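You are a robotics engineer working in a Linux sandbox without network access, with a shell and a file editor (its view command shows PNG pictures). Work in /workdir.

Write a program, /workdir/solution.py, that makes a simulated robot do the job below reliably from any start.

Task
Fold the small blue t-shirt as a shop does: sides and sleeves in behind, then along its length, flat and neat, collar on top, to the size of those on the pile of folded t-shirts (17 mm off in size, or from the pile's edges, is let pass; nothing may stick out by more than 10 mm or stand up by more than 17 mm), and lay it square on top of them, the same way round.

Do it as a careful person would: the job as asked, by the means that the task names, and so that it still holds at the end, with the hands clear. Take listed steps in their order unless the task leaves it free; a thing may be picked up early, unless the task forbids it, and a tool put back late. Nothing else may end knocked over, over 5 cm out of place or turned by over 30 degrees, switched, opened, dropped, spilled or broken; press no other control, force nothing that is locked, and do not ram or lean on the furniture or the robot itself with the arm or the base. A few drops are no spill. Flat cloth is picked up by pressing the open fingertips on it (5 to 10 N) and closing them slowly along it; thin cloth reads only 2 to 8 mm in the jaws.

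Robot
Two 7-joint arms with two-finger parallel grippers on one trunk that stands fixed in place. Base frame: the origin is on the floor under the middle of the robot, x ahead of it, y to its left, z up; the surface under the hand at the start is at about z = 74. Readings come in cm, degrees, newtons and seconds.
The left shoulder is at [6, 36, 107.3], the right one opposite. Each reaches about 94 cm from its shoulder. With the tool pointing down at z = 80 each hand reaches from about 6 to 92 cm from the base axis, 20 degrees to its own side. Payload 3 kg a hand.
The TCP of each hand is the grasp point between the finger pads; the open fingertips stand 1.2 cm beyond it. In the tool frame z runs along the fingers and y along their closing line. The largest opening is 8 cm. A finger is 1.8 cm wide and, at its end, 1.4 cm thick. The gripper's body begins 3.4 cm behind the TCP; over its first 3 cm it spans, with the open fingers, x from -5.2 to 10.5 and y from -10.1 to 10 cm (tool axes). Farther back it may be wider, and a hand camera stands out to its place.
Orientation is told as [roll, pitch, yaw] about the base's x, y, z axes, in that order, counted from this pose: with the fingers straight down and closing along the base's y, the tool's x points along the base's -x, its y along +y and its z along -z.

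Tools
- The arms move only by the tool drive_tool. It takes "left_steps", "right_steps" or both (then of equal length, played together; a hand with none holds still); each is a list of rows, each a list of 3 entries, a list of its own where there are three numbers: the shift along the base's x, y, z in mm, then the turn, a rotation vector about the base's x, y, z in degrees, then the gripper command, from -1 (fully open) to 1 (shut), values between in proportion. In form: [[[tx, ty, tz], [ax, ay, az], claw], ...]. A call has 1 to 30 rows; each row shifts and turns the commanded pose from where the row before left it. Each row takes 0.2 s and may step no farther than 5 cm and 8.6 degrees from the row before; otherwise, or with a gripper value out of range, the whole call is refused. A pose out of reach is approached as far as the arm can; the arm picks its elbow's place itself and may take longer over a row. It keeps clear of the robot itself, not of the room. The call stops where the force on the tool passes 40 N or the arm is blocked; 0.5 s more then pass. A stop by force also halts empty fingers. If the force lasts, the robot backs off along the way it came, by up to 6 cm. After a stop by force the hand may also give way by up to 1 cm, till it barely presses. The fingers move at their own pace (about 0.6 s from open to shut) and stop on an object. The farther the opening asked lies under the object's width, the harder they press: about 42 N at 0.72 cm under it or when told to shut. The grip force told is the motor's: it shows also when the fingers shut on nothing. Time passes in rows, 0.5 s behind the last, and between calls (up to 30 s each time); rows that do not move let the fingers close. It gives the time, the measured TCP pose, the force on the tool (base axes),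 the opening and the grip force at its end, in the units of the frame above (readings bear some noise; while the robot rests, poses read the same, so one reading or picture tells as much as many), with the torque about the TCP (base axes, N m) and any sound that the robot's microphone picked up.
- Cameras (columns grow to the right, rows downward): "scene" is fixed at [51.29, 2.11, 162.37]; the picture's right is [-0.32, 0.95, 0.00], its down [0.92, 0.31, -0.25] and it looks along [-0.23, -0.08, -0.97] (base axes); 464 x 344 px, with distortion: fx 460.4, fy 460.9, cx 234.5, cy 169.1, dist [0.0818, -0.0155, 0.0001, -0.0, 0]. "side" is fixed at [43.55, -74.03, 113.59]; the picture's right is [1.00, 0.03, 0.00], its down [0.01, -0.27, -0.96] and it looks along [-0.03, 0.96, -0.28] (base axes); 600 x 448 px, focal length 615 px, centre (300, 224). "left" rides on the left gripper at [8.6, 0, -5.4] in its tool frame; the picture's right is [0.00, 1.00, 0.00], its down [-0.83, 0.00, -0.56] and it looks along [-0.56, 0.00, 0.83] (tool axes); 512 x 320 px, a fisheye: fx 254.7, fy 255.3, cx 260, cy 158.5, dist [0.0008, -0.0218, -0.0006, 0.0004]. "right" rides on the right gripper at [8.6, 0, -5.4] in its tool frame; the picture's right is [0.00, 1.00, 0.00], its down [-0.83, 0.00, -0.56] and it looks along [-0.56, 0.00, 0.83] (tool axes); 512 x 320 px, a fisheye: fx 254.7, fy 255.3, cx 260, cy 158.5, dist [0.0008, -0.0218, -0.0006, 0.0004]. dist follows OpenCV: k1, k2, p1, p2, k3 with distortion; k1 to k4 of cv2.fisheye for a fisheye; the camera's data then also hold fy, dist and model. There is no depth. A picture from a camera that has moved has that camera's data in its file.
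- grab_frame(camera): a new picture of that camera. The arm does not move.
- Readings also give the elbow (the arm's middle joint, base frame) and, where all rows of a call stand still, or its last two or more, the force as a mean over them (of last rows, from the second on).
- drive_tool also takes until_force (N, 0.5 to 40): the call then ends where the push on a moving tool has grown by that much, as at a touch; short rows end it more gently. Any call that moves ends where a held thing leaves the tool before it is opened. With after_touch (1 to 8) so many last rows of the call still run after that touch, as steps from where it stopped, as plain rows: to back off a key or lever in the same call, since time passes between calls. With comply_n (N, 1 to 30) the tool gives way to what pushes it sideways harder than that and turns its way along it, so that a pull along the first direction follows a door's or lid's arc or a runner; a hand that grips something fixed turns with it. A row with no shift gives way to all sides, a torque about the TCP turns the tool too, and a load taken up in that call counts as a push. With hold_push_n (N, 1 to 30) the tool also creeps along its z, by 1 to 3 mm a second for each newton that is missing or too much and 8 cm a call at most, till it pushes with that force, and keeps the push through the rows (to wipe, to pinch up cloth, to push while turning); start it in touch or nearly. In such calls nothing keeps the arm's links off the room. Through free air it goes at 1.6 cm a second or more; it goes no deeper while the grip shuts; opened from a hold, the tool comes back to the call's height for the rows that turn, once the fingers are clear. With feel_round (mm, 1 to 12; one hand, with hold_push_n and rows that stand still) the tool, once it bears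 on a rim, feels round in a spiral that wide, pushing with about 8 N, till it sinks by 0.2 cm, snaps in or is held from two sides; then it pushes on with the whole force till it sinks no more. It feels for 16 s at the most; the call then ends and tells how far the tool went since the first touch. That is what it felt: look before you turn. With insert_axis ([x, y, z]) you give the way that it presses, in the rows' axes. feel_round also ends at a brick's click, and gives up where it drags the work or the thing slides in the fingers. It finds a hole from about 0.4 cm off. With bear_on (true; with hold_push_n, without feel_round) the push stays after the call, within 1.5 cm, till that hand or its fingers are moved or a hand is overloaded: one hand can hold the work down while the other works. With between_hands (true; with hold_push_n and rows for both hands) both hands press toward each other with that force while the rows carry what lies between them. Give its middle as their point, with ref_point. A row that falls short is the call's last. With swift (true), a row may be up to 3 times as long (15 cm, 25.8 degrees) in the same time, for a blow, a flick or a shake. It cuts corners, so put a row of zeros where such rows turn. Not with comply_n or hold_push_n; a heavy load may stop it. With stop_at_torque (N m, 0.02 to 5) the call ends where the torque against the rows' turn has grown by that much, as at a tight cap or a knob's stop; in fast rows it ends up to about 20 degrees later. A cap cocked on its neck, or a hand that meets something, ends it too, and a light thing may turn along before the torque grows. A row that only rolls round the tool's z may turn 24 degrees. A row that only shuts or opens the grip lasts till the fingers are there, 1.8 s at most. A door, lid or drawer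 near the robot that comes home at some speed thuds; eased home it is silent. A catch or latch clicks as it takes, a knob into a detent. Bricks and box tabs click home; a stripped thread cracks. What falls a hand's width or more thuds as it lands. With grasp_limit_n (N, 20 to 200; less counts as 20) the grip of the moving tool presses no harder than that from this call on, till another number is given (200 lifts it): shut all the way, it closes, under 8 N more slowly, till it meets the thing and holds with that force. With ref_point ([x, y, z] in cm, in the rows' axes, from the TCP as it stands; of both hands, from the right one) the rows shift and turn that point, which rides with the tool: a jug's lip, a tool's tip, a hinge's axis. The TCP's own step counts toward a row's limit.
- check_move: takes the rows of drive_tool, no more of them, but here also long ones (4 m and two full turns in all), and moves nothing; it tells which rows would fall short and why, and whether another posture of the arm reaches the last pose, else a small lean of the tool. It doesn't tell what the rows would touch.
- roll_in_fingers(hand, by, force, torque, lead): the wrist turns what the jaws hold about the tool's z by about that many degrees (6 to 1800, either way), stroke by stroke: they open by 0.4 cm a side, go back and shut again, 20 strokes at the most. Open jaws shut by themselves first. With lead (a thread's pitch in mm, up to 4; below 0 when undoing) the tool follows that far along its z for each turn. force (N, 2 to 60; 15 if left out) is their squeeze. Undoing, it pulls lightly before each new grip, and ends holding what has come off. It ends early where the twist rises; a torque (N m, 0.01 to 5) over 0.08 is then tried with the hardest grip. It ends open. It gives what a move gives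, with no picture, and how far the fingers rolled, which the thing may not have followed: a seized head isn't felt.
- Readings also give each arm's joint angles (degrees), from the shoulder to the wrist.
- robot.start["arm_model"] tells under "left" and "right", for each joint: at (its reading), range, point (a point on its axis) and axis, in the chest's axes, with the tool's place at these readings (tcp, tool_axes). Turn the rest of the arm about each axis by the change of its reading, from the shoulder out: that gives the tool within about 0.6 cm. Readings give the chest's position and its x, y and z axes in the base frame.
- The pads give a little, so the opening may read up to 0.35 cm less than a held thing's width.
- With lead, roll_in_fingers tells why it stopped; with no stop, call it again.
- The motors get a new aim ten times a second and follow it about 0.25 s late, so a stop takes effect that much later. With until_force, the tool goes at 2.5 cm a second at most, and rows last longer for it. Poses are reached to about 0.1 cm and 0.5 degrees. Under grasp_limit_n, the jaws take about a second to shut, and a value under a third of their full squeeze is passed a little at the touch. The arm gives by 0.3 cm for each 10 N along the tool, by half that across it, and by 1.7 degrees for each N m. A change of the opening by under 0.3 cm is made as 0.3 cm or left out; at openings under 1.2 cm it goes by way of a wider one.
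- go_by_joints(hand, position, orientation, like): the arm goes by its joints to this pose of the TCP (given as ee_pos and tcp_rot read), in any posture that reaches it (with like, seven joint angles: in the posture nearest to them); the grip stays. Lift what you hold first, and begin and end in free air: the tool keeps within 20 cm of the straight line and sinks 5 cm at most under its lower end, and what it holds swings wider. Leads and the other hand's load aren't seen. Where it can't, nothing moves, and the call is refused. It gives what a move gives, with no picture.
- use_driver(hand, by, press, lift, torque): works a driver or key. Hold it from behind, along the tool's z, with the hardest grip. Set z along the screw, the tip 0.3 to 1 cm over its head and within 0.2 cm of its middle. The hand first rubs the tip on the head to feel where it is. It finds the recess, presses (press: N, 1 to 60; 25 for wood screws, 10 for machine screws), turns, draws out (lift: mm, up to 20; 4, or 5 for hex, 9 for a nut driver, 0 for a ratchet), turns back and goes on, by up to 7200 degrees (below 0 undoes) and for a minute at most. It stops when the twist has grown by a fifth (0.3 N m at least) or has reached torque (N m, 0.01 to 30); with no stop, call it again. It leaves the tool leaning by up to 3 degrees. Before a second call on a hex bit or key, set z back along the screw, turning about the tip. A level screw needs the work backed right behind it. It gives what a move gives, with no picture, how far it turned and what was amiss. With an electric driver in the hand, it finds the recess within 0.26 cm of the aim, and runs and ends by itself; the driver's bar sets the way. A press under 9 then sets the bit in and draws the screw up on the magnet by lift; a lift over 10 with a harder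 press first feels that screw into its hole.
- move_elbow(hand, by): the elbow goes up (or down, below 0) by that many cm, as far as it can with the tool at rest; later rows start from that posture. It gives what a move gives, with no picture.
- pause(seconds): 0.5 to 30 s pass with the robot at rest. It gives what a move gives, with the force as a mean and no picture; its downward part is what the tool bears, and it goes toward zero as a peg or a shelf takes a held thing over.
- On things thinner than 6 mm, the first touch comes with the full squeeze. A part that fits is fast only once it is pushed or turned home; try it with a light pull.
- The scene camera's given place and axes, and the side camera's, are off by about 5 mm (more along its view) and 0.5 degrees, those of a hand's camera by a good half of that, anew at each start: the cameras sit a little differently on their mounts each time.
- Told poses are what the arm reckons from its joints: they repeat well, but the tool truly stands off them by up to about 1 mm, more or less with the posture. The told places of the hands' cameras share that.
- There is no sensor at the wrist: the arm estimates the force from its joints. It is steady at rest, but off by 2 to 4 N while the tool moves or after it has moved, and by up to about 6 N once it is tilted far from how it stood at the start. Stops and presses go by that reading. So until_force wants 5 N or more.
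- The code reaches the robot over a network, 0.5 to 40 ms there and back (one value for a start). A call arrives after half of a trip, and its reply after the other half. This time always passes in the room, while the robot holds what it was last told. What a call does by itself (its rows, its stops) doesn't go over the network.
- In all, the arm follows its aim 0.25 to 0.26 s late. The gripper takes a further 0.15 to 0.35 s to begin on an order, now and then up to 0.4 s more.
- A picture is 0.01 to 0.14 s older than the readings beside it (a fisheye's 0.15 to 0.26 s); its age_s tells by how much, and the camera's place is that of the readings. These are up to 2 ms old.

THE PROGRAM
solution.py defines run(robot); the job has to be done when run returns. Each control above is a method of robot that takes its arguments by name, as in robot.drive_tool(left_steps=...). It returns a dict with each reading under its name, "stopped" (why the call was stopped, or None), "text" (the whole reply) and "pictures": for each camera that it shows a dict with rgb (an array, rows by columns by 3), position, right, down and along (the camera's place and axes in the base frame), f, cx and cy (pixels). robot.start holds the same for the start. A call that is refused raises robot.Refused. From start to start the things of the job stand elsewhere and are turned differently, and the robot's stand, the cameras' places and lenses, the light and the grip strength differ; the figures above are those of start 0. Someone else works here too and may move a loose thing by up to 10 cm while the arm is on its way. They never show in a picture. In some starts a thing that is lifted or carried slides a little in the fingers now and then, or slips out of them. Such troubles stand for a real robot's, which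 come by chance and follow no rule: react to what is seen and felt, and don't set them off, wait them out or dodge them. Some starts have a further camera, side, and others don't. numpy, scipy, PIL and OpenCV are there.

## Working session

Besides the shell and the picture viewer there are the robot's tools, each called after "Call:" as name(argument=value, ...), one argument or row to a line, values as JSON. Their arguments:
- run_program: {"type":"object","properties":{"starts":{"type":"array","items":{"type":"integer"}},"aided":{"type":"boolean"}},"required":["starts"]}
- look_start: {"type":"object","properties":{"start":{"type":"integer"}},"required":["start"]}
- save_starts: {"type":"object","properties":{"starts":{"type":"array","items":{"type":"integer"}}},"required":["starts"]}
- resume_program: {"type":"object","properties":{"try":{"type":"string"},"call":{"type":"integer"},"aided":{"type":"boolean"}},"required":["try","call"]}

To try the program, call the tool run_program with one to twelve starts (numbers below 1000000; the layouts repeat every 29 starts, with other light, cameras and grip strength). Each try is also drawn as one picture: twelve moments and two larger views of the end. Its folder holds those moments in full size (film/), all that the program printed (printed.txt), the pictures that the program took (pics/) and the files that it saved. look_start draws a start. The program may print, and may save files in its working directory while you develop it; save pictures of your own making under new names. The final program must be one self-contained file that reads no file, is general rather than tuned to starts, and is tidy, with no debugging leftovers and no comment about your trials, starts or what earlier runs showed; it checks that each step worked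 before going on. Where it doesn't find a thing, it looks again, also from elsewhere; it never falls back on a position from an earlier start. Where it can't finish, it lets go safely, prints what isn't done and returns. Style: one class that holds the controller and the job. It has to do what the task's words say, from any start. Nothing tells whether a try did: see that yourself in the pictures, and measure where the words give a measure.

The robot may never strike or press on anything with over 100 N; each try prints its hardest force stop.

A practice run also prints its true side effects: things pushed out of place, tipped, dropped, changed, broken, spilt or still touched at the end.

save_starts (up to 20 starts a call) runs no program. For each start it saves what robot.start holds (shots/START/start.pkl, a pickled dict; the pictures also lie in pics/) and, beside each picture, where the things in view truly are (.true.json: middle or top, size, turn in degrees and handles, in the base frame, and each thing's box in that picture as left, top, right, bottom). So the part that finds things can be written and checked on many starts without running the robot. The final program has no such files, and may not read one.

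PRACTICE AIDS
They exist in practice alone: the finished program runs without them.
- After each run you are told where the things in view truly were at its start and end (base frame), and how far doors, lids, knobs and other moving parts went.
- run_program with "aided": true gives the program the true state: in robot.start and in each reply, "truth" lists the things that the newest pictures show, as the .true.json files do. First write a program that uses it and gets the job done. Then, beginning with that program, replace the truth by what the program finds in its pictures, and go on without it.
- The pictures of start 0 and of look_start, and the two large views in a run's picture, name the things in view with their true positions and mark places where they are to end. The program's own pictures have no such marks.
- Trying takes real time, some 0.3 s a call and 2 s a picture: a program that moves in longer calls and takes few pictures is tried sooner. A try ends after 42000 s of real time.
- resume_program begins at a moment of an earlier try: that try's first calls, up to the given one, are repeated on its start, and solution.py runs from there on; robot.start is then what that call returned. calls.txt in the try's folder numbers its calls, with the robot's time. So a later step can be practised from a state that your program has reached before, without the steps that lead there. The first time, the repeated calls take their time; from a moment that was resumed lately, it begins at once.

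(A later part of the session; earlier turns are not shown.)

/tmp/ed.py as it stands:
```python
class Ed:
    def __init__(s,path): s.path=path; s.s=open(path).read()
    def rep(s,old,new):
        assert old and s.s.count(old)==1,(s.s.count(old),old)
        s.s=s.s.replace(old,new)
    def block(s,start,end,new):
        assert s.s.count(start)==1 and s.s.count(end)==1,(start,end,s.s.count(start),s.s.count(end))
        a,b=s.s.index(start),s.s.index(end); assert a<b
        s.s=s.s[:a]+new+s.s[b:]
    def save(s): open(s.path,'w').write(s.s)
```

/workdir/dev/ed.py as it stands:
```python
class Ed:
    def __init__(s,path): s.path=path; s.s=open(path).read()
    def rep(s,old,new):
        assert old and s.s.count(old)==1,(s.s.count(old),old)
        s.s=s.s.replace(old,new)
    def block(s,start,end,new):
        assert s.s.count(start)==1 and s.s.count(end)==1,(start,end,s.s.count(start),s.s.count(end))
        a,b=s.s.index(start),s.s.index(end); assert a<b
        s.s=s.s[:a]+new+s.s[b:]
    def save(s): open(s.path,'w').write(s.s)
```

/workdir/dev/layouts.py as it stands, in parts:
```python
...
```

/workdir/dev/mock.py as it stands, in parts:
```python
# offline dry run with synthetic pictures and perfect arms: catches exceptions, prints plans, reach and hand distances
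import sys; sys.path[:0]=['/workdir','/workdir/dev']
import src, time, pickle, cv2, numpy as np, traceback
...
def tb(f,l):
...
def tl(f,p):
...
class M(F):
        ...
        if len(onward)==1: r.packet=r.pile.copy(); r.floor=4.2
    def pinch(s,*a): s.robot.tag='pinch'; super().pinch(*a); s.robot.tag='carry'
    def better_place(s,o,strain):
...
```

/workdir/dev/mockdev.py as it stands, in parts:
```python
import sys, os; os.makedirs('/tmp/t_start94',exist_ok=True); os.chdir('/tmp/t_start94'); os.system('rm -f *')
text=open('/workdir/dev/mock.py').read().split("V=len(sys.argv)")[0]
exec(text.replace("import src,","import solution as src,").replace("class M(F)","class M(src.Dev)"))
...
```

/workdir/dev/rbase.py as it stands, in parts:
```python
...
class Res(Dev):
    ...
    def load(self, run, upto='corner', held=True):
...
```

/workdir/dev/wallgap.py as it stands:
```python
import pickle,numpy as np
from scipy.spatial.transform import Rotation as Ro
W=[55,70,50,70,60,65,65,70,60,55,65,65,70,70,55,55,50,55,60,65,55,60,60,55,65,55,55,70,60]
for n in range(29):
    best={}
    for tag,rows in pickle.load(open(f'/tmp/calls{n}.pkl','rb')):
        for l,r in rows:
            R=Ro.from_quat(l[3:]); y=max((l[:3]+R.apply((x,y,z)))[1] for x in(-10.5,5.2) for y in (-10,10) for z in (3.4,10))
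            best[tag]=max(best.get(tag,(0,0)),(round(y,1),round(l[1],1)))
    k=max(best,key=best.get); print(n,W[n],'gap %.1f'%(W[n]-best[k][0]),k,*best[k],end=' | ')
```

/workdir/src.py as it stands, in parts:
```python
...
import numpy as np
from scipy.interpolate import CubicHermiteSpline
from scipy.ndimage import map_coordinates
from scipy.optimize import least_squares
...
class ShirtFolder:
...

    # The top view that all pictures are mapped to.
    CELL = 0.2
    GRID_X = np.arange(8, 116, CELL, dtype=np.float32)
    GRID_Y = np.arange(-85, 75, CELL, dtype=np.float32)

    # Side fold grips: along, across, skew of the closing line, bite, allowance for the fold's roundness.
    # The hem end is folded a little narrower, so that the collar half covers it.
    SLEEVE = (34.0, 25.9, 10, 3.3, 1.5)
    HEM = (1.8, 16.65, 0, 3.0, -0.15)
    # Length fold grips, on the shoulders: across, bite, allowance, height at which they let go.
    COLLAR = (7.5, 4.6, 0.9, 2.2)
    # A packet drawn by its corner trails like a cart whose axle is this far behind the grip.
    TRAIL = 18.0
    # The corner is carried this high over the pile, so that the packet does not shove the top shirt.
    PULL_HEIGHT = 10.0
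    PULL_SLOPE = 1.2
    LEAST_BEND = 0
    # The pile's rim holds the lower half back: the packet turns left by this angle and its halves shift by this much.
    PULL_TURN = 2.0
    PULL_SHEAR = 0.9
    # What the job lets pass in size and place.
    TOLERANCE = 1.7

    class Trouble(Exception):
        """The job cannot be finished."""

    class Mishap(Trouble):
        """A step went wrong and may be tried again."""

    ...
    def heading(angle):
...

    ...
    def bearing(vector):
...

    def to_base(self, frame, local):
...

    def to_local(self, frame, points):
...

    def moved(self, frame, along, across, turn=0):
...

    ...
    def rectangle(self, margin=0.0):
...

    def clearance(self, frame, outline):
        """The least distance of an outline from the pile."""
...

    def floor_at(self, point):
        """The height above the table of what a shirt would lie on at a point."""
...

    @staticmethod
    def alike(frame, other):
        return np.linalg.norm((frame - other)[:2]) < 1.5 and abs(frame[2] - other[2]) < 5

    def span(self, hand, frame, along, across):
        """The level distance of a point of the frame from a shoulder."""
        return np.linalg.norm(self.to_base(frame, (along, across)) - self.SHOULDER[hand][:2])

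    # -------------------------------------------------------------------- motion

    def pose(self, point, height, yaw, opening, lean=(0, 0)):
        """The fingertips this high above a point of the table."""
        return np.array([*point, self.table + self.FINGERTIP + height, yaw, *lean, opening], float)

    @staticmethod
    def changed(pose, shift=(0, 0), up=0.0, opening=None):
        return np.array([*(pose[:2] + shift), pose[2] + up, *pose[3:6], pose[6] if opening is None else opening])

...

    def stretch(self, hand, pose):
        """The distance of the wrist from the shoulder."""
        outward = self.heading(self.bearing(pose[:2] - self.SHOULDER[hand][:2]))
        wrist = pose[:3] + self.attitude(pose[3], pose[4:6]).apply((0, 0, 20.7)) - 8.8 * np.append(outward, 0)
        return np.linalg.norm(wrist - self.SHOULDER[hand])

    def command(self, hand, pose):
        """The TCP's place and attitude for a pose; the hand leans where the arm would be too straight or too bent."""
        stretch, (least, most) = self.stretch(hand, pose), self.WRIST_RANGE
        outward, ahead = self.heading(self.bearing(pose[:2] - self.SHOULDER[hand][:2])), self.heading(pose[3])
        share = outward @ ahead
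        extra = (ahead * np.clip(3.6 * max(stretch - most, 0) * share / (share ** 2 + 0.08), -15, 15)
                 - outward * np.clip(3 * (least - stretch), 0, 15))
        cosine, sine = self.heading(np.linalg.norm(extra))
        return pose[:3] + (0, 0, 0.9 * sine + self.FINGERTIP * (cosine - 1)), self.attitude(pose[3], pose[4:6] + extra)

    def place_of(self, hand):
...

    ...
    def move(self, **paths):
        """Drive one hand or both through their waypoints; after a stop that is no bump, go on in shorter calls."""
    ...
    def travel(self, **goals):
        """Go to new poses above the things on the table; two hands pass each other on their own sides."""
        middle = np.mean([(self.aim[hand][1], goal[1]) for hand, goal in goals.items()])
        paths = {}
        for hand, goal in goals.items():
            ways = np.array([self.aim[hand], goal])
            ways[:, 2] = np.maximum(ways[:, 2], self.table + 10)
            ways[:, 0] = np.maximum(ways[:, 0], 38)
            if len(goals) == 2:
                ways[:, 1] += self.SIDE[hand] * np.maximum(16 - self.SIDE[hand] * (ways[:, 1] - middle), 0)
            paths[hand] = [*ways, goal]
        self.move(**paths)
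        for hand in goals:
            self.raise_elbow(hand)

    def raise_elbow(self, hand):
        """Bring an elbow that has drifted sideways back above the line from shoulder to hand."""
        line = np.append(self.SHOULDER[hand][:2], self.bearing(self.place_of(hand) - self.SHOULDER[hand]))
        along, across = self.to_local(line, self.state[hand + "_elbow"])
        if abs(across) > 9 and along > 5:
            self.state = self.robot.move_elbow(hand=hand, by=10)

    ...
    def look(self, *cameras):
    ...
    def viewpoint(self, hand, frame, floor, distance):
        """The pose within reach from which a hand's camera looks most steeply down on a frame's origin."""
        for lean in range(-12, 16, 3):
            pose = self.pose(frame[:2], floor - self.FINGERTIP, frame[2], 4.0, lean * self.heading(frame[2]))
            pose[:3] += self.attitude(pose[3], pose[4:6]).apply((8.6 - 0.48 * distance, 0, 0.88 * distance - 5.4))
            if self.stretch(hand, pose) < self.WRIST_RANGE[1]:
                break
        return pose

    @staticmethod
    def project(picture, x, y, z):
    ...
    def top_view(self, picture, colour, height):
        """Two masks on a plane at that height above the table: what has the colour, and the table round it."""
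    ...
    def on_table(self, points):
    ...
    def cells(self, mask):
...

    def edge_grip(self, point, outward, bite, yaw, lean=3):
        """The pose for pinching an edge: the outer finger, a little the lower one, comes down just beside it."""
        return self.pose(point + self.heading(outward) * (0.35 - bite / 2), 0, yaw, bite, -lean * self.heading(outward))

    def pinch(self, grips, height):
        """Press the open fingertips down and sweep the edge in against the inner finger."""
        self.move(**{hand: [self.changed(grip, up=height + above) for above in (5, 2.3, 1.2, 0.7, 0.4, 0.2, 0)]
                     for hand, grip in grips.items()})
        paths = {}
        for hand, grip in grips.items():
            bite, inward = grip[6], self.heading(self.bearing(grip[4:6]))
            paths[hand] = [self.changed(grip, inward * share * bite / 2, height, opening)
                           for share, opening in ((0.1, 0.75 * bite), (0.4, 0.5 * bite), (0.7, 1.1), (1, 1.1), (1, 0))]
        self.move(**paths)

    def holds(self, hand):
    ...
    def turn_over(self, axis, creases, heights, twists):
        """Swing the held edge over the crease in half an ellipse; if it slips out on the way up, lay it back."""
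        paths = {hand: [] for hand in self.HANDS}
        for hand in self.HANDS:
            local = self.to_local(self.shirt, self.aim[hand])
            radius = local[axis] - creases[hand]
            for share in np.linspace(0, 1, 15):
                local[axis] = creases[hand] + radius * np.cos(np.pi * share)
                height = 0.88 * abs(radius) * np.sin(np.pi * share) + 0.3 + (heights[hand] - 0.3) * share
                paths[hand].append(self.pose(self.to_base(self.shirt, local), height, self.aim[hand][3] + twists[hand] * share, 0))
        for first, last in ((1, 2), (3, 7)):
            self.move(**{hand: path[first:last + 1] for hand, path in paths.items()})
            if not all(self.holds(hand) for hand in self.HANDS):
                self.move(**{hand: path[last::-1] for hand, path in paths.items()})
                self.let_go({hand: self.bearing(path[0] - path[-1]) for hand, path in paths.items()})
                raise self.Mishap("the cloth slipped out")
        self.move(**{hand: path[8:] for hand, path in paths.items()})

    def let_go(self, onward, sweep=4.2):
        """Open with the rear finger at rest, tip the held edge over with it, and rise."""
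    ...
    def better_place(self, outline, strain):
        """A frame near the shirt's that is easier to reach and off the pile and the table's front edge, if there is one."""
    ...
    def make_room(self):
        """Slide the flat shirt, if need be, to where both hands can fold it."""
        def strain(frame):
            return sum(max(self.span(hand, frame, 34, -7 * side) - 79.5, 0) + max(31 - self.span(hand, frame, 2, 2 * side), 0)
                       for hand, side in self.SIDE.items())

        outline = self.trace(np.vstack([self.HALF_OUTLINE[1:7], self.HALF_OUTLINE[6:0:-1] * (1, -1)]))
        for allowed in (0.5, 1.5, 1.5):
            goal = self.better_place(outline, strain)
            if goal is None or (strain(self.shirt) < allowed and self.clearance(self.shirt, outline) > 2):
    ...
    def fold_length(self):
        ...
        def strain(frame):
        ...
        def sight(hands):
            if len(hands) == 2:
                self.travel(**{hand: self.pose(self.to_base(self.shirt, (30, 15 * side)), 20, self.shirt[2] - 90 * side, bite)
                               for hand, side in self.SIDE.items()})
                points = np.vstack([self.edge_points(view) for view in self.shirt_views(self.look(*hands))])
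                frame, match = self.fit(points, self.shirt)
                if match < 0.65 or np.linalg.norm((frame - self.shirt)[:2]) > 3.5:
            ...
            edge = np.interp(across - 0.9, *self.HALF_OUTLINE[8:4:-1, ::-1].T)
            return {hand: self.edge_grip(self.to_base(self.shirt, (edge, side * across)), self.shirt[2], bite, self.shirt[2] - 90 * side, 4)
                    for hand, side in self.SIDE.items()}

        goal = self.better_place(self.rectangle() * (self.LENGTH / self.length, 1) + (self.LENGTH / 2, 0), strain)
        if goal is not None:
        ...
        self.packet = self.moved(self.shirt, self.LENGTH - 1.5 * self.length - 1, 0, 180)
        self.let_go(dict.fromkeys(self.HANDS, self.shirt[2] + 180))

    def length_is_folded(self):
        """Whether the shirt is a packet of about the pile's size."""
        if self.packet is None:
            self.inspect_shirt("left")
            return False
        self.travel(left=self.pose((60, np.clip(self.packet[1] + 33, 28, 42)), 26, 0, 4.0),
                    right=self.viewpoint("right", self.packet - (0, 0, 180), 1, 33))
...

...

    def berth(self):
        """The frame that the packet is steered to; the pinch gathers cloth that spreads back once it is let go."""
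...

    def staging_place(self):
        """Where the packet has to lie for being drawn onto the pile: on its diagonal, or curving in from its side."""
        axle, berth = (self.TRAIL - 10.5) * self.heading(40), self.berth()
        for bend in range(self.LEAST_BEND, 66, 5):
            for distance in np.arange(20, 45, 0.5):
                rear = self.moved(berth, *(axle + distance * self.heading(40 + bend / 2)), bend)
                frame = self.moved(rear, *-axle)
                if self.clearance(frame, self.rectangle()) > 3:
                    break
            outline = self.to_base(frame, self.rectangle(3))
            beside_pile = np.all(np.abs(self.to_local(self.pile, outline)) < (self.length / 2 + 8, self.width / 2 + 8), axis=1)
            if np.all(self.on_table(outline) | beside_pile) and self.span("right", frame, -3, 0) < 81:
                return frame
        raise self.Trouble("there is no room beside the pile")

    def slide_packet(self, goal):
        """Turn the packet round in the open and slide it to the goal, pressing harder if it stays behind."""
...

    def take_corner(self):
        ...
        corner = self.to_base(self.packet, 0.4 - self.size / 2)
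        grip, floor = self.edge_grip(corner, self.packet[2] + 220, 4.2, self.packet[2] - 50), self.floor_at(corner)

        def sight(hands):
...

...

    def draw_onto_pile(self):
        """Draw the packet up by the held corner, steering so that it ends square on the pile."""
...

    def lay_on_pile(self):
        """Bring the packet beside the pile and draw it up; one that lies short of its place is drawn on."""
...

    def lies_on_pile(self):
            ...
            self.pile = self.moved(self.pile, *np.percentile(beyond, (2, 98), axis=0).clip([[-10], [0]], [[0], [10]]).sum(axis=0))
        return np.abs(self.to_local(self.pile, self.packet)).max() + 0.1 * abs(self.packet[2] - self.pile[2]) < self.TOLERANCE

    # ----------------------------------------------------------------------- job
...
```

```bash
cd /workdir; python dev/skew.py runs/018_* | cut -c1-230; python dev/lenfold.py runs/018_* 2>/dev/null | cut -c1-230
```

```text
runs/018_start106 strip w[18.8 19.1] neck[43.4 -0.4] hem[ 0.7 -2.3  0.8  2.2] slv[34.2 -4.8 33.9  5.1]
     [24.0x19.2 k+3.0 a4.8 z3.5] [23.6x19.4 k+2.6 a5.1 z3.3] [23.6x19.5 k+2.7 a5.1 z3.2] [23.3x19.6 k+2.8 a5.2 z7.3]
     seen centre [-0.7  0.2] dhead 0.9 corners [-11.3  -8.9] [10.5 -8.2] [10.2 10.2] [-10.7   9.4] neck [10.9  2. ]
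runs/018_start114 strip w[18.1 19.6] neck[43.3 -0.1] hem[ 1.2 -2.2  0.6  1.8] slv[34.3 -4.2 34.3  4.5]
     [24.0x19.5 k+2.1 a5.5 z3.4] [23.3x19.6 k+1.7 a5.5 z3.3] [22.7x19.6 k+1.8 a5.5 z3.2] [22.9x20.1 k+0.2 a5.1 z7.4]
     seen centre [-0.3  1.1] dhead 6.9 corners [-10.2  -8.7] [11.1 -7.6] [ 8.9 12.4] [-11.9   9.3] neck [11.   2.6]
runs/018_start119 strip w[17.6 19.3] neck[43.4 -0.2] hem[ 1.1 -1.9  2.   1.5] slv[34.4 -5.5 34.5  5.1]
     [22.5x18.5 k+1.0 a3.1 z4.3] [21.7x18.7 k+0.5 a3.4 z3.6] [21.9x18.9 k+0.7 a3.3 z3.6] [21.4x19.0 k-0.9 a2.7 z7.9]
     seen centre [-1.   0.7] dhead 3.9 corners [ 9.  -7.7] [ 7.6 10.8] [-12.   9.] [-11.7  -8.1] neck [8.9 0.8]
runs/018_start122 strip w[17.8 19.2] neck[43.4 -0.5] hem[ 0.8 -2.6  1.2  1.8] slv[34.3 -4.3 34.2  5. ]
     [23.2x18.6 k+1.9 a5.1 z3.8] [23.0x18.6 k+1.6 a5.0 z3.6] [23.1x18.7 k+1.8 a5.0 z3.6] [22.6x19.4 k+0.5 a4.7 z7.9]
     seen centre [ 0.6 -0.1] dhead -1.4 corners [-11.2  -8.4] [ 9.9 -8.2] [10.6  9.2] [-9.6  9.7] neck [11.4 -0.2]
runs/018_start123 strip w[18.5 18.6] neck[43.8  0.6] hem[ 1.3 -2.5  0.8  2.4] slv[35.1 -4.2 34.5  4.9]
     [24.2x18.8 k+0.3 a5.8 z3.7] [23.6x19.0 k+0.3 a5.6 z3.7] [23.3x18.9 k+0.3 a5.6 z3.7] [21.7x19.1 k-1.2 a4.2 z7.3]
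     seen centre [ 0.9 -1.2] dhead -6.1 corners [ 11.1 -11.5] [13.1  7.4] [-8.4  9.1] [-10.3  -8.4] neck [12.3 -2.5]
runs/018_start127 strip w[18.  18.5] neck[43.2 -0.5] hem[ 0.8 -2.   1.6  2.8] slv[34.3 -4.5 33.8  5.4]
     [24.1x18.7 k+1.4 a5.8 z3.6] [23.1x18.9 k+1.3 a5.9 z3.7] [23.2x19.0 k+1.4 a5.8 z3.5] [23.2x19.0 k+0.6 a5.6 z7.4]
     seen centre [-0.   0.2] dhead 2.1 corners [10.7 -8.4] [10.3  9.2] [-11.2   9.2] [-11.2  -8.3] neck [11.1  1. ]
runs/018_start129 strip w[18.7 18.4] neck[43.5 -0.1] hem[ 1.2 -2.9  0.6  2.5] slv[34.2 -5.2 34.7  3.6]
     [23.6x19.0 k+0.4 a4.9 z4.0] [22.7x19.0 k+0.4 a5.0 z3.5] [22.9x19.0 k+0.4 a5.0 z3.4] [22.5x19.8 k-1.0 a4.7 z7.4]
     seen centre [ 0.3 -0.7] dhead -3.9 corners [-11.   -8.8] [  9.5 -10.2] [10.9  7.6] [-10.3   9.7] neck [10.8 -2. ]
runs/018_start133 strip w[18. 19.] neck[43.5 -0.2] hem[ 1.1 -2.3  1.2  2.5] slv[34.2 -4.1 34.3  5. ]
     [23.6x19.4 k+1.6 a4.2 z3.8] [22.6x19.3 k+1.4 a4.3 z3.3] [22.8x19.3 k+1.3 a4.2 z3.3] [22.8x19.7 k+0.4 a4.4 z7.6]
     seen centre [0.5 0.1] dhead -0.6 corners [10.4 -9.4] [11.   9.4] [-10.3   9.9] [-10.4  -8.8] neck [11.4  0.2]
runs/018_start140 strip w[18.8 19.2] neck[43.4 -0.1] hem[ 1.1 -2.6  1.1  2.1] slv[34.2 -4.1 33.7  5.6]
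     [23.8x19.4 k+1.1 a5.4 z3.4] [23.4x19.6 k+0.8 a5.2 z3.2] [23.6x19.6 k+0.8 a5.2 z3.1] [23.6x19.8 k-0.2 a5.3 z7.3]
     seen centre [-0.2  0.7] dhead 3.5 corners [-10.4  -9.2] [11.3 -7.7] [ 9.7 10.7] [-11.9   9.2] neck [11.1  1.4]
runs/018_start87 strip w[18.1 18.3] neck[43.5  0. ] hem[ 1.2 -2.1  0.8  3.2] slv[34.3 -3.6 34.   4.5]
     [23.3x19.7 k+1.0 a4.4 z3.8] [22.8x19.7 k+0.8 a4.4 z3.3] [22.7x19.7 k+1.0 a4.4 z3.3] [22.8x19.5 k+0.7 a4.7 z7.5]
     seen centre [0.6 0.1] dhead -0.4 corners [10.7 -9.2] [10.7  9.6] [-10.5  10. ] [-10.9  -8.4] neck [11.5  0.3]
runs/018_start88 strip w[19.2 19.1] neck[43.4 -0.1] hem[ 0.8 -3.1  1.   3.3] slv[34.2 -4.4 34.3  5. ]
     [23.9x19.7 k+1.5 a4.8 z3.5] [23.4x19.7 k+1.1 a4.8 z3.3] [23.5x19.8 k+1.2 a4.8 z3.3] [23.3x19.6 k-0.1 a4.7 z7.3]
     seen centre [-0.5 -0.2] dhead -0.1 corners [ 9.9 -9.7] [10.5  8.8] [-11.4   9.4] [-11.6  -9. ] neck [10.6 -0.2]
018_start106 pile [22.9 18.9] w [18.8 19.1] | before neck [43.4 -0.4] hemflap [ 0.8 -0.0] cor [ 0.1 -8.6  0.2  8.4 42.5 -9.2 42.8  8.8]
      hands [39.7 -0.1  0.4  0.3] [ 2.3 -0.9  0.4  0.3] after neck [-3.0 -2.1] hemflap [1.7 0.9] cor [ -2.4 -10.0  -3.5   6.5  18.3  -9.2  18.1   9.6] size [24.0 19.2] dh 0.9
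018_start114 pile [22.9 19.0] w [18.1 19.6] | before neck [43.3 -0.1] hemflap [ 0.9 -0.2] cor [ 0.2 -8.4  0.2  8.3 42.6 -9.3 42.7  8.9]
      hands [39.4 -0.0  0.4  0.6] [ 2.0 -0.8  0.4  0.5] after neck [-3.4 -2.2] hemflap [ 2.1 -0.2] cor [ -2.2 -11.0  -3.6   6.9  18.8  -9.8  18.4   9.0] size [24.0 19.5] dh 2.0
018_start119 pile [22.4 18.5] w [17.6 19.3] | before neck [43.4 -0.2] hemflap [ 1.6 -0.2] cor [ 0.4 -8.1  1.0  9.0 42.7 -9.2 42.9  8.7]
      hands [39.4 -0.1  0.8  0.9] [ 3.1 -0.9  0.4  0.5] after neck [-1.2 -1.3] hemflap [ 1.9 -0.4] cor [ -0.3 -10.0  -0.9   7.7  19.4  -9.4  19.7   8.3] size [22.5 18.5] dh 1.3
018_start122 pile [22.8 18.9] w [17.8 19.2] | before neck [43.4 -0.5] hemflap [ 1.0 -0.4] cor [ 0.3 -8.7  0.3  8.3 42.7 -9.6 42.8  8.8]
      hands [39.6  0.1  0.4  0.9] [ 2.4 -0.8  0.4  0.4] after neck [-3.2 -1.3] hemflap [1.8 0.3] cor [-1.0 -9.4 -0.8  8.0 18.4 -9.3 18.8  9.4] size [23.2 18.6] dh 2.3
018_start123 pile [23.0 19.0] w [18.5 18.6] | before neck [43.8  0.6] hemflap [ 1.0 -0.1] cor [ 0.7 -8.7  0.6  8.7 42.7 -9.0 43.6  8.8]
      hands [39.7  0.0  0.7  0.7] [ 2.1 -0.9  0.7  0.7] after neck [-3.1 -1.2] hemflap [ 2.6 -0.9] cor [ -1.7 -10.2  -2.8   7.5  19.8  -9.3  19.1   8.3] size [24.2 18.8] dh 1.4
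018_start127 pile [22.7 18.8] w [18.0 18.5] | before neck [43.2 -0.5] hemflap [1.2 0.4] cor [ 0.1 -8.4  0.6  8.6 42.5 -9.2 42.7  8.8]
      hands [39.4 -0.1  0.4  0.4] [ 2.4 -0.9  0.4  0.4] after neck [-3.6 -1.5] hemflap [2.1 0.6] cor [-2.8 -9.4 -3.5  7.1 18.6 -9.2 18.0  9.5] size [24.1 18.7] dh 3.0
018_start129 pile [23.0 19.0] w [18.7 18.4] | before neck [43.5 -0.1] hemflap [ 0.9 -0.2] cor [ 0.5 -9.1  0.5  8.5 42.8 -9.2 42.8  8.9]
      hands [39.5 -0.0  0.5  0.4] [ 1.9 -0.9  0.5  0.3] after neck [-2.7 -1.1] hemflap [ 2.1 -0.7] cor [ -1.5 -10.3  -2.7   6.7  19.6 -10.0  18.5   8.8] size [23.6 19.0] dh 2.2
018_start133 pile [23.0 19.1] w [18.0 19.0] | before neck [43.5 -0.2] hemflap [1.2 0.1] cor [ 0.5 -8.6  0.4  8.7 42.8 -9.3 42.8  9.0]
      hands [39.5 -0.1  0.8  0.7] [ 1.8 -1.0  0.4  0.7] after neck [-2.8 -1.7] hemflap [1.4 0.2] cor [ -1.4 -10.6  -2.7   7.5  19.1  -9.7  18.4   9.2] size [23.6 19.4] dh 1.9
018_start140 pile [23.1 19.1] w [18.8 19.2] | before neck [43.4 -0.1] hemflap [ 1.1 -0.2] cor [ 0.7 -8.6  0.7  9.0 42.6 -8.9 42.9  9.1]
      hands [39.6 -0.1  0.6  0.4] [ 1.9 -1.0  0.6  0.3] after neck [-3.3 -1.1] hemflap [ 2.1 -0.2] cor [-2.3 -9.2 -3.2  7.5 19.0 -9.6 18.7  9.3] size [23.8 19.4] dh 0.3
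018_start87 pile [22.9 19.1] w [18.1 18.3] | before neck [43.5  0.0] hemflap [1.0 0.5] cor [ 0.4 -8.2  0.3  9.2 42.8 -9.1 42.8  9.2]
      hands [39.8  0.1  0.3  0.3] [ 2.3 -0.8  0.3  0.3] after neck [-2.1 -1.0] hemflap [2.2 0.6] cor [-0.8 -9.9 -2.1  7.9 20.0 -9.5 19.1  9.5] size [23.3 19.7] dh 2.5
018_start88 pile [23.2 19.2] w [19.2 19.1] | before neck [43.4 -0.1] hemflap [0.9 0.1] cor [ 0.5 -9.2  0.5  9.4 42.7 -9.3 42.9  9.0]
      hands [39.9 -0.0  0.4  0.7] [ 1.9 -0.9  0.3  0.7] after neck [-2.8 -1.6] hemflap [ 1.9 -0.0] cor [-2.0 -9.9 -2.9  7.5 19.5 -9.5 18.8  9.3] size [23.9 19.7] dh 1.2
```

```bash
cd /workdir; ls shots/0 shots/0/pics; cat shots/0/pics/000_scene.true.json | python -c "
import json,sys
d=json.load(sys.stdin)
for t in (d if isinstance(d,list) else d.get('things',d)): print(t)
" | cut -c1-900; ls runs/018_start88; cat runs/018_start88/printed.txt; ls runs/018_start88/pics | tail -5
```

```text
shots/0:
pics
start.pkl

shots/0/pics:
000_left.json
000_left.png
000_left.true.json
000_right.json
000_right.png
000_right.true.json
000_scene.json
000_scene.png
000_scene.true.json
000_side.json
000_side.png
000_side.true.json
{'name': 'small blue t-shirt', 'centre': [50.2, -0.9, 74.2], 'corners': [[57.2, -27.7, 74.3], [65.7, 22.0, 74.3], [30.2, 19.4, 74.2], [24.6, -13.5, 74.2]], 'top_z': 75.0, 'own_corners': [[24.6, -13.5, 74.2], [30.2, 19.4, 74.2], [65.7, 22.0, 74.3], [57.2, -27.7, 74.3]], 'lies_open': 1.0, 'neck': [70.2, -4.3, 74.2], 'box': [87, 123, 330, 347]}
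{'name': 'folded red t-shirt', 'centre': [37.5, -51.8, 77.1], 'size': [18.9, 22.9, 2.1], 'yaw': -95.0, 'tilt': 0, 'foot_top_z': [76.1, 78.2], 'box': [-3, 57, 16, 69]}
{'name': 'folded yellow t-shirt', 'centre': [37.4, -52.0, 75.0], 'size': [18.9, 22.9, 2.1], 'yaw': -98.0, 'tilt': 0, 'foot_top_z': [73.8, 76.2]}
00look_left.pkl
00look_left.png
00look_right.pkl
00look_right.png
00look_scene.pkl
00look_scene.png
00look_side.pkl
00look_side.png
01look_left.pkl
01look_left.png
01look_right.pkl
01look_right.png
01look_scene.pkl
01look_scene.png
01look_side.pkl
01look_side.png
02look_left.pkl
02look_left.png
02look_right.pkl
02look_right.png
03look_right.pkl
03look_right.png
04look_right.pkl
04look_right.png
05look_left.pkl
05look_left.png
05look_right.pkl
05look_right.png
06look_left.pkl
06look_left.png
06look_right.pkl
06look_right.png
07look_left.pkl
07look_left.png
07look_right.pkl
07look_right.png
08look_left.pkl
08look_left.png
08look_right.pkl
08look_right.png
09look_left.pkl
09look_left.png
09look_right.pkl
09look_right.png
10look_left.pkl
10look_left.png
10look_right.pkl
10look_right.png
11look_left.pkl
11look_left.png
11look_right.pkl
11look_right.png
12look_right.pkl
12look_right.png
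13look_right.pkl
13look_right.png
14look_right.pkl
14look_right.png
15look_right.pkl
15look_right.png
16look_right.pkl
16look_right.png
17look_right.pkl
17look_right.png
18look_right.pkl
18look_right.png
19end_scene.pkl
19end_scene.png
19end_side.pkl
19end_side.png
calls.txt
film
film.png
log.txt
pics
printed.txt
solution.py
The shirt lies on the pile, folded to 23.3 by 19.6 cm; the pile measures 23.3 by 19.3 cm.
116_right.png
117_side.json
117_side.png
118_scene.json
118_scene.png
```

```bash
cd /workdir; cat > dev/edit6.py <<'E'
import sys; sys.path.insert(0,'/workdir/dev')
from ed import Ed
import shutil; shutil.copy('/workdir/dev/src_v5.py','/workdir/src.py')
e=Ed('/workdir/src.py')
e.rep("from scipy.interpolate import CubicHermiteSpline\n","")
e.rep("SLEEVE = (34.0, 25.9, 10, 3.3, 1.5)","SLEEVE = (34.0, 25.9, 10, 3.3, 1.3)")
e.rep("HEM = (1.8, 16.65, 0, 3.0, -0.15)","HEM = (1.8, 16.65, 0, 3.0, -0.3)")
e.block("    # A packet drawn by its corner trails","    # What the job lets pass",
'''    # The left hand leans outward in the length fold, so that the wrists keep apart.
    SPLAY = 11
    # The packet is drawn along its diagonal, this far turned from its length.
    DIAGONAL = 40
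    # It trails like a cart: its axle is this far behind the grip, and comes into line over this distance.
    TRAIL, SETTLING = 18.0, 10.0
    # The corner is carried this high over the pile, so that the packet does not shove the top shirt.
    PULL_HEIGHT = 10.0
    # The pile's rim holds the lower half back, which shifts the halves sideways by this much.
    PULL_SHEAR = 0.7
    # How far the trailing corner runs to the right of the track: when drawn straight, and more for each degree of bend.
    TAIL_OFFSET = (0.9, -0.04)
''')
e.rep('''    # -------------------------------------------------------------------- motion
''','''    def left_edge(self):
        """The y up to which the table has been seen; a wall may stand there."""
        return self.cells(self.bare)[:, 1].max(initial=48)

    # -------------------------------------------------------------------- motion
''')
e.rep('''        cosine, sine = self.heading(np.linalg.norm(extra))
''','''        cosine, sine = self.heading(np.linalg.norm(extra + self.side_lean(pose)))
''')
e.rep('''    def stretch(self, hand, pose):''','''    def side_lean(self, pose):
        """The part of a pose's lean that keeps both fingertips level."""
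        ahead = self.heading(pose[3])
        return ahead * (ahead @ pose[4:6])

    def stretch(self, hand, pose):''')
e.rep('''            ways[:, 0] = np.maximum(ways[:, 0], 38)
            if len(goals) == 2:
                ways[:, 1] += self.SIDE[hand] * np.maximum(16 - self.SIDE[hand] * (ways[:, 1] - middle), 0)
''','''            if len(goals) == 2:
                ways[:, 1] += self.SIDE[hand] * np.maximum(16 - self.SIDE[hand] * (ways[:, 1] - middle), 0)
            ways[:, 0] = np.maximum(ways[:, 0], np.interp(np.abs(ways[:, 1] - self.SHOULDER[hand][1]), (12, 24), (46, 38)))
''')
e.rep('''        """Bring an elbow that has drifted sideways back above the line from shoulder to hand."""
        line = np.append(self.SHOULDER[hand][:2], self.bearing(self.place_of(hand) - self.SHOULDER[hand]))
        along, across = self.to_local(line, self.state[hand + "_elbow"])
        if abs(across) > 9 and along > 5:
''','''        """Bring an elbow that has drifted sideways or toward the wall back above the line from shoulder to hand."""
        line = np.append(self.SHOULDER[hand][:2], self.bearing(self.place_of(hand) - self.SHOULDER[hand]))
        elbow = self.state[hand + "_elbow"]
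        along, across = self.to_local(line, elbow)
        if (abs(across) > 9 and along > 5) or elbow[1] > self.left_edge() - 13:
''')
e.rep('''            if self.stretch(hand, pose) < self.WRIST_RANGE[1]:
                break
        return pose
''','''            if self.stretch(hand, pose) < self.WRIST_RANGE[1]:
                break
        pose[1] = min(pose[1], self.left_edge() - 20)
        return pose
''')
e.rep("inward = grip[6], self.heading(self.bearing(grip[4:6]))","inward = grip[6], self.heading(self.bearing(grip[4:6] - self.side_lean(grip)))")
e.rep('''            local = self.to_local(self.shirt, self.aim[hand])
            radius''','''            yaw, lean = self.aim[hand][3], self.side_lean(self.aim[hand])
            local = self.to_local(self.shirt, self.aim[hand])
            radius''')
e.rep("height, self.aim[hand][3] + twists[hand] * share, 0))","height, yaw + twists[hand] * share, 0, lean))")
e.rep('''        def strain(frame):
            return sum(max(self.span(hand, frame, 34, -7 * side) - 79.5, 0) + max(31 - self.span(hand, frame, 2, 2 * side), 0)
                       for hand, side in self.SIDE.items())

        outline''','''        def strain(frame):
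            return max(self.to_base(frame, (34, 26))[1] - leftmost, 0) + sum(
                max(self.span(hand, frame, 34, -7 * side) - 79.5, 0) + max(31 - self.span(hand, frame, 2, 2 * side), 0)
                for hand, side in self.SIDE.items())

        leftmost = self.left_edge() - 17
        outline''')
e.rep('''            return {hand: self.edge_grip(self.to_base(self.shirt, (edge, side * across)), self.shirt[2], bite, self.shirt[2] - 90 * side, 4)
                    for hand, side in self.SIDE.items()}
''','''            grips = {hand: self.edge_grip(self.to_base(self.shirt, (edge, side * across)), self.shirt[2], bite, self.shirt[2] - 90 * side, 4)
                     for hand, side in self.SIDE.items()}
            grips["left"][[0, 1, 4, 5]] += np.outer((-np.radians(self.FINGERTIP), 1), self.SPLAY * self.heading(self.shirt[2] - 90)).ravel()
            return grips
''')
e.rep('''        self.let_go(dict.fromkeys(self.HANDS, self.shirt[2] + 180))
''','''        self.let_go(dict.fromkeys(self.HANDS, self.shirt[2] + 180))
        self.move(**{hand: [self.changed(self.aim[hand], 20 * self.heading(self.shirt[2]) + (0, 4 * side), 10)]
                     for hand, side in self.SIDE.items()})
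        self.raise_elbow("left")
''')
e.rep("left=self.pose((60, np.clip(self.packet[1] + 33, 28, 42)), 26, 0, 4.0),","left=self.pose((66, min(self.packet[1] + 30, self.left_edge() - 24)), 26, 0, 4.0),")
e.block("    def berth(self):","    def slide_packet(self, goal):",
'''    def staging_place(self):
        """Where the packet has to lie for being drawn onto the pile in a gentle curve."""
        axle = (self.TRAIL - 10.5) * self.heading(self.DIAGONAL)
        for bend in (*range(15, 66, 5), 10, 5, 0):
            for distance in np.arange(20, 45, 0.5):
                rear = self.moved(self.pile, *(axle + distance * self.heading(self.DIAGONAL + bend / 2)), bend)
                frame = self.moved(rear, *-axle)
                if self.clearance(frame, self.rectangle()) > 3:
                    break
            outline = self.to_base(frame, self.rectangle(3))
            beside_pile = np.all(np.abs(self.to_local(self.pile, outline)) < (self.length / 2 + 8, self.width / 2 + 8), axis=1)
            if np.all(self.on_table(outline) | beside_pile) and self.span("right", frame, -3, 0) < 81:
                return frame
        raise self.Trouble("there is no room beside the pile")

''')
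e.rep('''        grip, floor = self.edge_grip(corner, self.packet[2] + 220, 4.2, self.packet[2] - 50), self.floor_at(corner)
''','''        diagonal = self.packet[2] + self.DIAGONAL
        grip, floor = self.edge_grip(corner, diagonal + 180, 4.2, diagonal - 90), self.floor_at(corner)
''')
e.block("    def draw_onto_pile(self):","    def lay_on_pile(self):",
'''    def trailing_corner(self, track):
        """How far to the left of the track the far corner of the held packet lies."""
        grip = self.to_local(track, self.aim["right"])
        points = self.to_local(track, self.cells(self.top_view(self.look("right")[0], "blue", 0.7)[0])) - grip
        points = points[(np.abs(points[:, 1]) < 1.3 * points[:, 0]) & (points[:, 0] < 27)]
        if len(points) < 200:
            raise self.Mishap("the folded shirt does not follow")
        radius = np.linalg.norm(points, axis=1)
        return grip[1] + points[radius > np.percentile(radius, 99.7) - 1.5, 1].mean()

    def draw_onto_pile(self):
        """Draw the packet up by the held corner along the pile's diagonal, steering its far corner into line."""
        held = self.to_local(self.packet, self.aim["right"])
        track = self.moved(self.pile, *(held - 0.2), self.DIAGONAL)
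        (begin, aside), bend = self.to_local(track, self.aim["right"]), self.packet[2] - self.pile[2]
        floor = self.floor_at(self.aim["right"][:2])

        def at(ahead, beside):
            height = min(floor + 2 + 3.3 * (begin - ahead), self.rise + self.PULL_HEIGHT, self.rise + 1.3 + 1.2 * ahead)
            yaw = track[2] - 90 + np.interp(ahead, (min(12, begin / 2), begin), (0, bend))
            return self.pose(self.to_base(track, (ahead, beside)), height, yaw, 0)

        def draw(path):
            self.move(right=path)
            self.packet = self.moved(np.append(path[-1][:2], self.pile[2]), *-held)
            if not self.holds("right"):
                raise self.Mishap("the folded shirt slipped out")

        ahead, axle, drift = begin, aside + self.TRAIL * self.heading(bend)[1], 0.0
        path = [at(ahead, aside)]
        for stop in [stop for stop in (24.5, 19.5, 14.5, 7) if stop < begin - 4]:
            left_over = np.exp((4 - ahead) / self.SETTLING)
            steer = np.clip(-drift - axle * left_over / (1 - left_over), -4.5, 4.5)
            way, step = np.linspace(ahead, stop, 6, retstep=True)
            for point, beside in zip(way[1:], np.interp(way[1:], (ahead - 3, ahead), (steer, aside))):
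                axle -= (beside + drift - axle) * step / self.SETTLING
                path.append(at(point, beside))
            draw(path)
            ahead, aside, path = stop, steer, []
            if stop > 10:
                seen = 0.72 * (self.trailing_corner(track) + np.dot(self.TAIL_OFFSET, (1, bend))) + 0.28 * aside
                drift, axle = drift + 1.3 * (seen - axle), seen
        draw(path + [at(share * ahead, aside * max(1.17 * share - 0.17, 0)) for share in (0.79, 0.57, 0.36, 0.14, 0)])
        self.let_go({"right": track[2] + 180}, 3.0)

''')
e.rep('''        return np.abs(self.to_local(self.pile, self.packet)).max() + 0.1 * abs(self.packet[2] - self.pile[2]) < self.TOLERANCE
''','''        corners = np.array([(1, 1), (1, -1), (-1, -1), (-1, 1)]) / 2
        misfit = self.to_local(self.pile, self.to_base(self.packet, corners * self.size)) - corners * (self.length, self.width)
        return np.abs(misfit).max() < self.TOLERANCE
''')
e.save()
E
python dev/edit6.py; python -c "import src"; wc -l src.py
```

```text
934 src.py
```

```bash
cd /workdir; cat > dev/edit6b.py <<'E'
import sys; sys.path.insert(0,'/workdir/dev')
from ed import Ed
e=Ed('/workdir/src.py')
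e.block('''            grips = {hand: self.edge_grip(self.to_base(self.shirt, (edge''','''        goal = self.better_place(self.rectangle() *''',
'''            return {hand: self.edge_grip(self.to_base(self.shirt, (edge, side * across)), self.shirt[2], bite,
                                         self.shirt[2] - 90 * side, 4, self.SPLAY[hand]) for hand, side in self.SIDE.items()}

''')
e.rep("    SPLAY = 11\n",'    SPLAY = {"left": 11, "right": 0}\n')
e.rep("def edge_grip(self, point, outward, bite, yaw, lean=3):","def edge_grip(self, point, outward, bite, yaw, lean=3, splay=0):")
e.rep("0, yaw, bite, -lean * self.heading(outward))","0, yaw, bite,\n                         splay * self.heading(yaw) - lean * self.heading(outward))")
e.save()
m=Ed('/workdir/dev/mock.py')
m.rep("    def pinch(s,*a):","""    def trailing_corner(s,track):
        r=s.robot; g=s.aim['right'][:2]; c=tb(np.append(g,r.pile[2]),(8,7)); r.packet=np.append(c,r.pile[2]); r.tag='drag'
        v=super().trailing_corner(track)
        if V: print('    tail',tl(track,g),'%.1f'%v)
        return v
    def pinch(s,*a):""")
m.save()
E
python dev/edit6b.py; python dev/mock.py 7 | cut -c1-200;  python dev/mock.py 2 | cut -c1-200; (python dev/mock.py $(seq 0 14) > /tmp/mockA.txt &  python dev/mock.py $(seq 15 28) > /tmp/mockB.txt; wait); cat /tmp/mockA.txt /tmp/mockB.txt | grep -v -E '^The shirt|better' | cut -c1-150; python dev/wallgap.py
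```

```text
    better 0 [37.6 12.5 11.8] 9.4 -> [34.1  6.7 -0.2] 0.0
    stage [ 88.8 -26.6  -1.1] bend 30
    tail [24.5 -0.5] -0.7
    tail [19.5  4.5] 4.3
    tail [14.5 -2.7] -2.9
The shirt lies on the pile, folded to 22.6 by 18.9 cm; the pile measures 23.0 by 18.9 cm.
7 t=132 cpu 5 far 65.8pinch 69.5pinch near 24.0letgo2 30.7letgo1 gap 5.8 turn0 ARMS
    better 2 [ 27.6 -10.1  -2.4] 4.4 -> [29.2 -4.  -6.4] 0.0
    stage [ 76.2 -31.8  32.1] bend 45
    tail [24.5 -0.7] -0.9
    tail [19.5  4.5] 4.3
    tail [14.5 -1.4] -1.7
The shirt lies on the pile, folded to 22.6 by 18.9 cm; the pile measures 22.9 by 18.9 cm.
2 t=125 cpu 5 far 68.9letgo2 64.7slide near 28.4letgo2 24.0letgo2 gap 3.3 slide ARMS
    stage [ 62.4 -31.6  10. ] bend 15
0 t=123 cpu 6 far 64.3pinch 60.3letgo2 near 23.9letgo2 24.0drag gap 5.5 letgo2 ARMS
    stage [ 73.1 -28.2 -14. ] bend 15
1 t=138 cpu 6 far 65.8pinch 69.0letgo2 near 23.9letgo2 19.3letgo1 gap 5.3 slide ARMS
    stage [ 76.2 -31.8  32.1] bend 45
2 t=125 cpu 6 far 68.9letgo2 64.7slide near 28.4letgo2 24.0letgo2 gap 3.3 slide ARMS
    stage [ 73.  -20.2  -9.1] bend 15
3 t=128 cpu 6 far 66.2pinch 69.2letgo2 near 23.9letgo2 20.1letgo1 gap 5.4 letgo2 ARMS
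    stage [ 77.4 -25.2   4.9] bend 15
4 t=119 cpu 6 far 64.7pinch 67.0pinch near 24.0letgo2 26.8letgo1 gap 5.8 pinch ARMS
    stage [66.1 -2.9 33. ] bend 15
5 t=126 cpu 6 far 63.8pinch 69.5pinch near 24.0letgo2 29.5letgo1 gap 5.6 letgo2 ARMS
    stage [63.8 -2.9 43.1] bend 15
6 t=130 cpu 6 far 67.9pinch 69.0letgo2 near 23.9letgo2 34.0drag gap 5.6 letgo2 ARMS slide0:14.1 after1:14.7 after2:14.9
    stage [ 88.8 -26.6  -1.1] bend 30
7 t=132 cpu 6 far 65.8pinch 69.5pinch near 24.0letgo2 30.7letgo1 gap 5.8 turn0 ARMS
    stage [65.  -8.9 41.1] bend 15
8 t=124 cpu 6 far 69.5pinch 69.2pinch near 29.3letgo2 31.2letgo2 gap 5.8 pinch ARMS letgo22:14.4
    stage [ 69. -21.  10.] bend 15
9 t=126 cpu 6 far 63.2letgo2 63.0pinch near 28.3letgo2 24.0letgo2 gap 4.9 slide ARMS
    stage [ 63.3 -19.6  14.3] bend 15
10 t=128 cpu 6 far 61.7pinch 69.1pinch near 23.8letgo2 23.9letgo1 gap 4.4 slide ARMS
    stage [ 78.6 -27.1  -1. ] bend 20
11 t=127 cpu 6 far 68.1pinch 68.7letgo2 near 23.9letgo2 24.0letgo1 gap 5.6 letgo2 ARMS after1:14.6 after2:14.6
    stage [ 68.4 -10.5  26. ] bend 15
12 t=125 cpu 6 far 53.6pinch 69.5pinch near 23.9letgo2 28.4letgo1 gap 1.1 after ARMS
    stage [57.  -3.6 26. ] bend 15
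13 t=135 cpu 6 far 66.2pinch 69.1letgo2 near 23.9letgo2 20.9letgo1 gap 4.9 slide ARMS
    stage [ 73.2 -22.9   3.9] bend 15
14 t=117 cpu 6 far 69.0letgo2 65.5pinch near 30.7letgo2 24.0letgo1 gap 5.8 pinch ARMS
    stage [ 54.3 -18.7  43. ] bend 15
15 t=116 cpu 5 far 66.0letgo2 69.6pinch near 28.5letgo2 27.9drag gap 5.8 pinch ARMS letgo21:13.9
    stage [ 71.9 -34.8  13.8] bend 15
16 t=126 cpu 6 far 66.6pinch 60.5slide near 27.0letgo2 24.0letgo2 gap 1.8 slide ARMS
    stage [ 72.4 -36.9  17.1] bend 40
17 t=127 cpu 6 far 63.4letgo2 62.4pinch near 27.0letgo2 24.0letgo2 gap 5.2 slide ARMS
    stage [ 87.2 -23.7   1. ] bend 15
18 t=126 cpu 5 far 66.7pinch 69.2pinch near 26.3letgo2 31.4letgo2 gap 5.8 pinch ARMS letgo21:14.4
    stage [ 82.6 -12.9  21. ] bend 15
19 t=117 cpu 6 far 69.2pinch 71.7pinch near 26.9letgo2 32.6after gap 5.8 turn0 ARMS letgo21:13.2 letgo22:13.8
    stage [ 64.7 -24.3   8. ] bend 15
20 t=127 cpu 6 far 62.1pinch 64.6pinch near 24.0letgo2 22.9letgo1 gap 4.7 slide ARMS
    stage [ 73.2 -18.8  27. ] bend 15
21 t=118 cpu 6 far 68.0pinch 67.3letgo2 near 24.0letgo2 31.7after gap 5.6 letgo2 ARMS after1:15.0 letgo22:13.5
    stage [ 64.1 -12.9  30.9] bend 15
22 t=116 cpu 6 far 66.7pinch 68.1pinch near 24.6letgo2 28.3drag gap 5.8 pinch ARMS
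    stage [ 69.2 -20.9  30. ] bend 15
23 t=124 cpu 7 far 62.2letgo2 62.4pinch near 27.1letgo2 24.0letgo2 gap 1.6 slide ARMS
    stage [58.1 -7.2 49. ] bend 15
24 t=125 cpu 5 far 58.7pinch 66.4pinch near 23.8letgo2 29.0letgo2 gap 1.5 slide ARMS
    stage [ 72.1 -26.1  21. ] bend 15
25 t=119 cpu 5 far 69.7pinch 62.3letgo2 near 24.3letgo2 31.3after gap 3.2 after ARMS after1:13.7 pinch1:14.5 turn11:14.5 letgo22:12.6 after2:13.2
    stage [ 80.7 -22.3  13.2] bend 15
26 t=118 cpu 6 far 68.8pinch 69.3pinch near 28.1letgo2 31.3after gap 5.8 pinch ARMS letgo22:14.9
    stage [ 83.7 -11.6  17. ] bend 15
27 t=129 cpu 7 far 68.3pinch 70.4pinch near 26.1letgo2 31.4after gap 5.8 turn0 ARMS letgo21:14.5 letgo22:14.5
    stage [ 68.9 -15.1  14.1] bend 15
28 t=126 cpu 6 far 60.4pinch 64.9pinch near 26.8letgo2 24.0drag gap 5.6 slide ARMS
0 55 gap 11.9 after 43.1 28.6 | 1 70 gap 18.0 after 52.0 37.5 | 2 50 gap 13.3 after 36.7 22.2 | 3 70 gap 17.1 after 52.9 38.4 | 4 60 gap 14.8 after 45.2 30.6 | 5 65 gap 16.6 after 48.4 33.3 | 6 65 gap 10.9 after 54.1 39.6 | 7 70 gap 19.8  50.2 40.2 | 8 60 gap 18.3 after 41.7 27.2 | 9 55 gap 18.0 after 37.0 22.0 | 10 65 gap 15.8 after 49.2 34.7 | 11 65 gap 11.1 after 53.9 38.9 | 12 70 gap 20.2 after 49.8 39.1 | 13 70 gap 16.9 after 53.1 38.7 | 14 55 gap 18.4 after 36.6 22.1 | 15 55 gap 13.8 after 41.2 26.3 | 16 50 gap 12.7 after 37.3 22.9 | 17 55 gap 16.9 after 38.1 23.1 | 18 60 gap 14.9 pinch 45.1 33.0 | 19 65 gap 17.6 after 47.4 32.8 | 20 55 gap 12.0 after 43.0 28.5 | 21 60 gap 11.0 after 49.0 34.4 | 22 60 gap 14.2 after 45.8 31.2 | 23 55 gap 17.0 after 38.0 22.9 | 24 65 gap 18.9 after 46.1 31.6 | 25 55 gap 10.3 after 44.7 29.6 | 26 55 gap 12.0 after 43.0 28.5 | 27 70 gap 23.1 after 46.9 32.4 | 28 60 gap 20.6 after 39.4 24.4 | 
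```

```bash
cd /workdir; cat > dev/gapat.py <<'E'
import pickle,sys,numpy as np
from scipy.spatial.transform import Rotation as Ro
np.set_printoptions(precision=1,suppress=True,linewidth=200)
for n in map(int,sys.argv[1:]):
    out=[]
    for k,(tag,rows) in enumerate(pickle.load(open(f'/tmp/calls{n}.pkl','rb'))):
        best=(99,)
        for l,r in rows:
            pts=[np.array([p[:3]+Ro.from_quat(p[3:]).apply((x,y,z)) for x in(-10.5,-5,0,5) for y in np.linspace(-10,10,5) for z in (3.4,10)]+[p[:3]]) for p in (l,r)]
            g=np.linalg.norm(pts[0][:,None]-pts[1],axis=2).min()
            if g<best[0]: best=(round(g,1),k,tag,l[:3],round(Ro.from_quat(l[3:]).as_euler('xyz',degrees=True)[2]),r[:3],round(Ro.from_quat(r[3:]).as_euler('xyz',degrees=True)[2]))
        if best[0]<5: print(n,*best)
E
python dev/gapat.py 2 12 16 23 24 25 9 10
```

```text
2 3.6 28 slide [60.6 -2.2 83.3] -2 [ 41.2 -19.7  83.3] -2
2 3.3 30 slide [62.2  1.7 83.8] -6 [ 41.6 -14.9  83.8] -6
12 1.1 19 after [40.9 22.3 83.8] 12 [58.3  3.  83.9] 2
16 3.9 27 after [59.5  2.4 84. ] 2 [ 39.4 -15.5  83.8] -8
16 1.8 28 slide [59.3  3.7 83.4] -8 [ 40.8 -15.8  83.4] -8
16 2.1 30 slide [60.8  3.3 83.8] -8 [ 41.7 -16.1  83.8] -8
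23 4.5 27 after [57.3  5.7 84. ] 12 [ 42.  -20.3  83.9] 2
23 1.6 28 slide [56.1  4.1 83.4] 2 [ 39.9 -17.1  83.4] 2
24 1.7 20 after [38.8 18.2 83.8] 0 [54.1 -3.  83.9] -10
24 1.5 29 slide [38.7 17.  83.4] 0 [53.1 -3.7 83.4] 0
24 3.8 31 slide [40.4 13.8 83.8] 4 [60.7 -3.3 83.8] 4
25 3.2 27 after [61.9  8.2 84. ] -11 [38.3 -7.5 83.8] -21
9 4.9 29 slide [58.1  6.9 83.6] 7 [ 42.2 -18.9  83.6] 7
10 4.4 29 slide [42.  18.  83.3] 2 [62.1  0.3 83.3] 2
```

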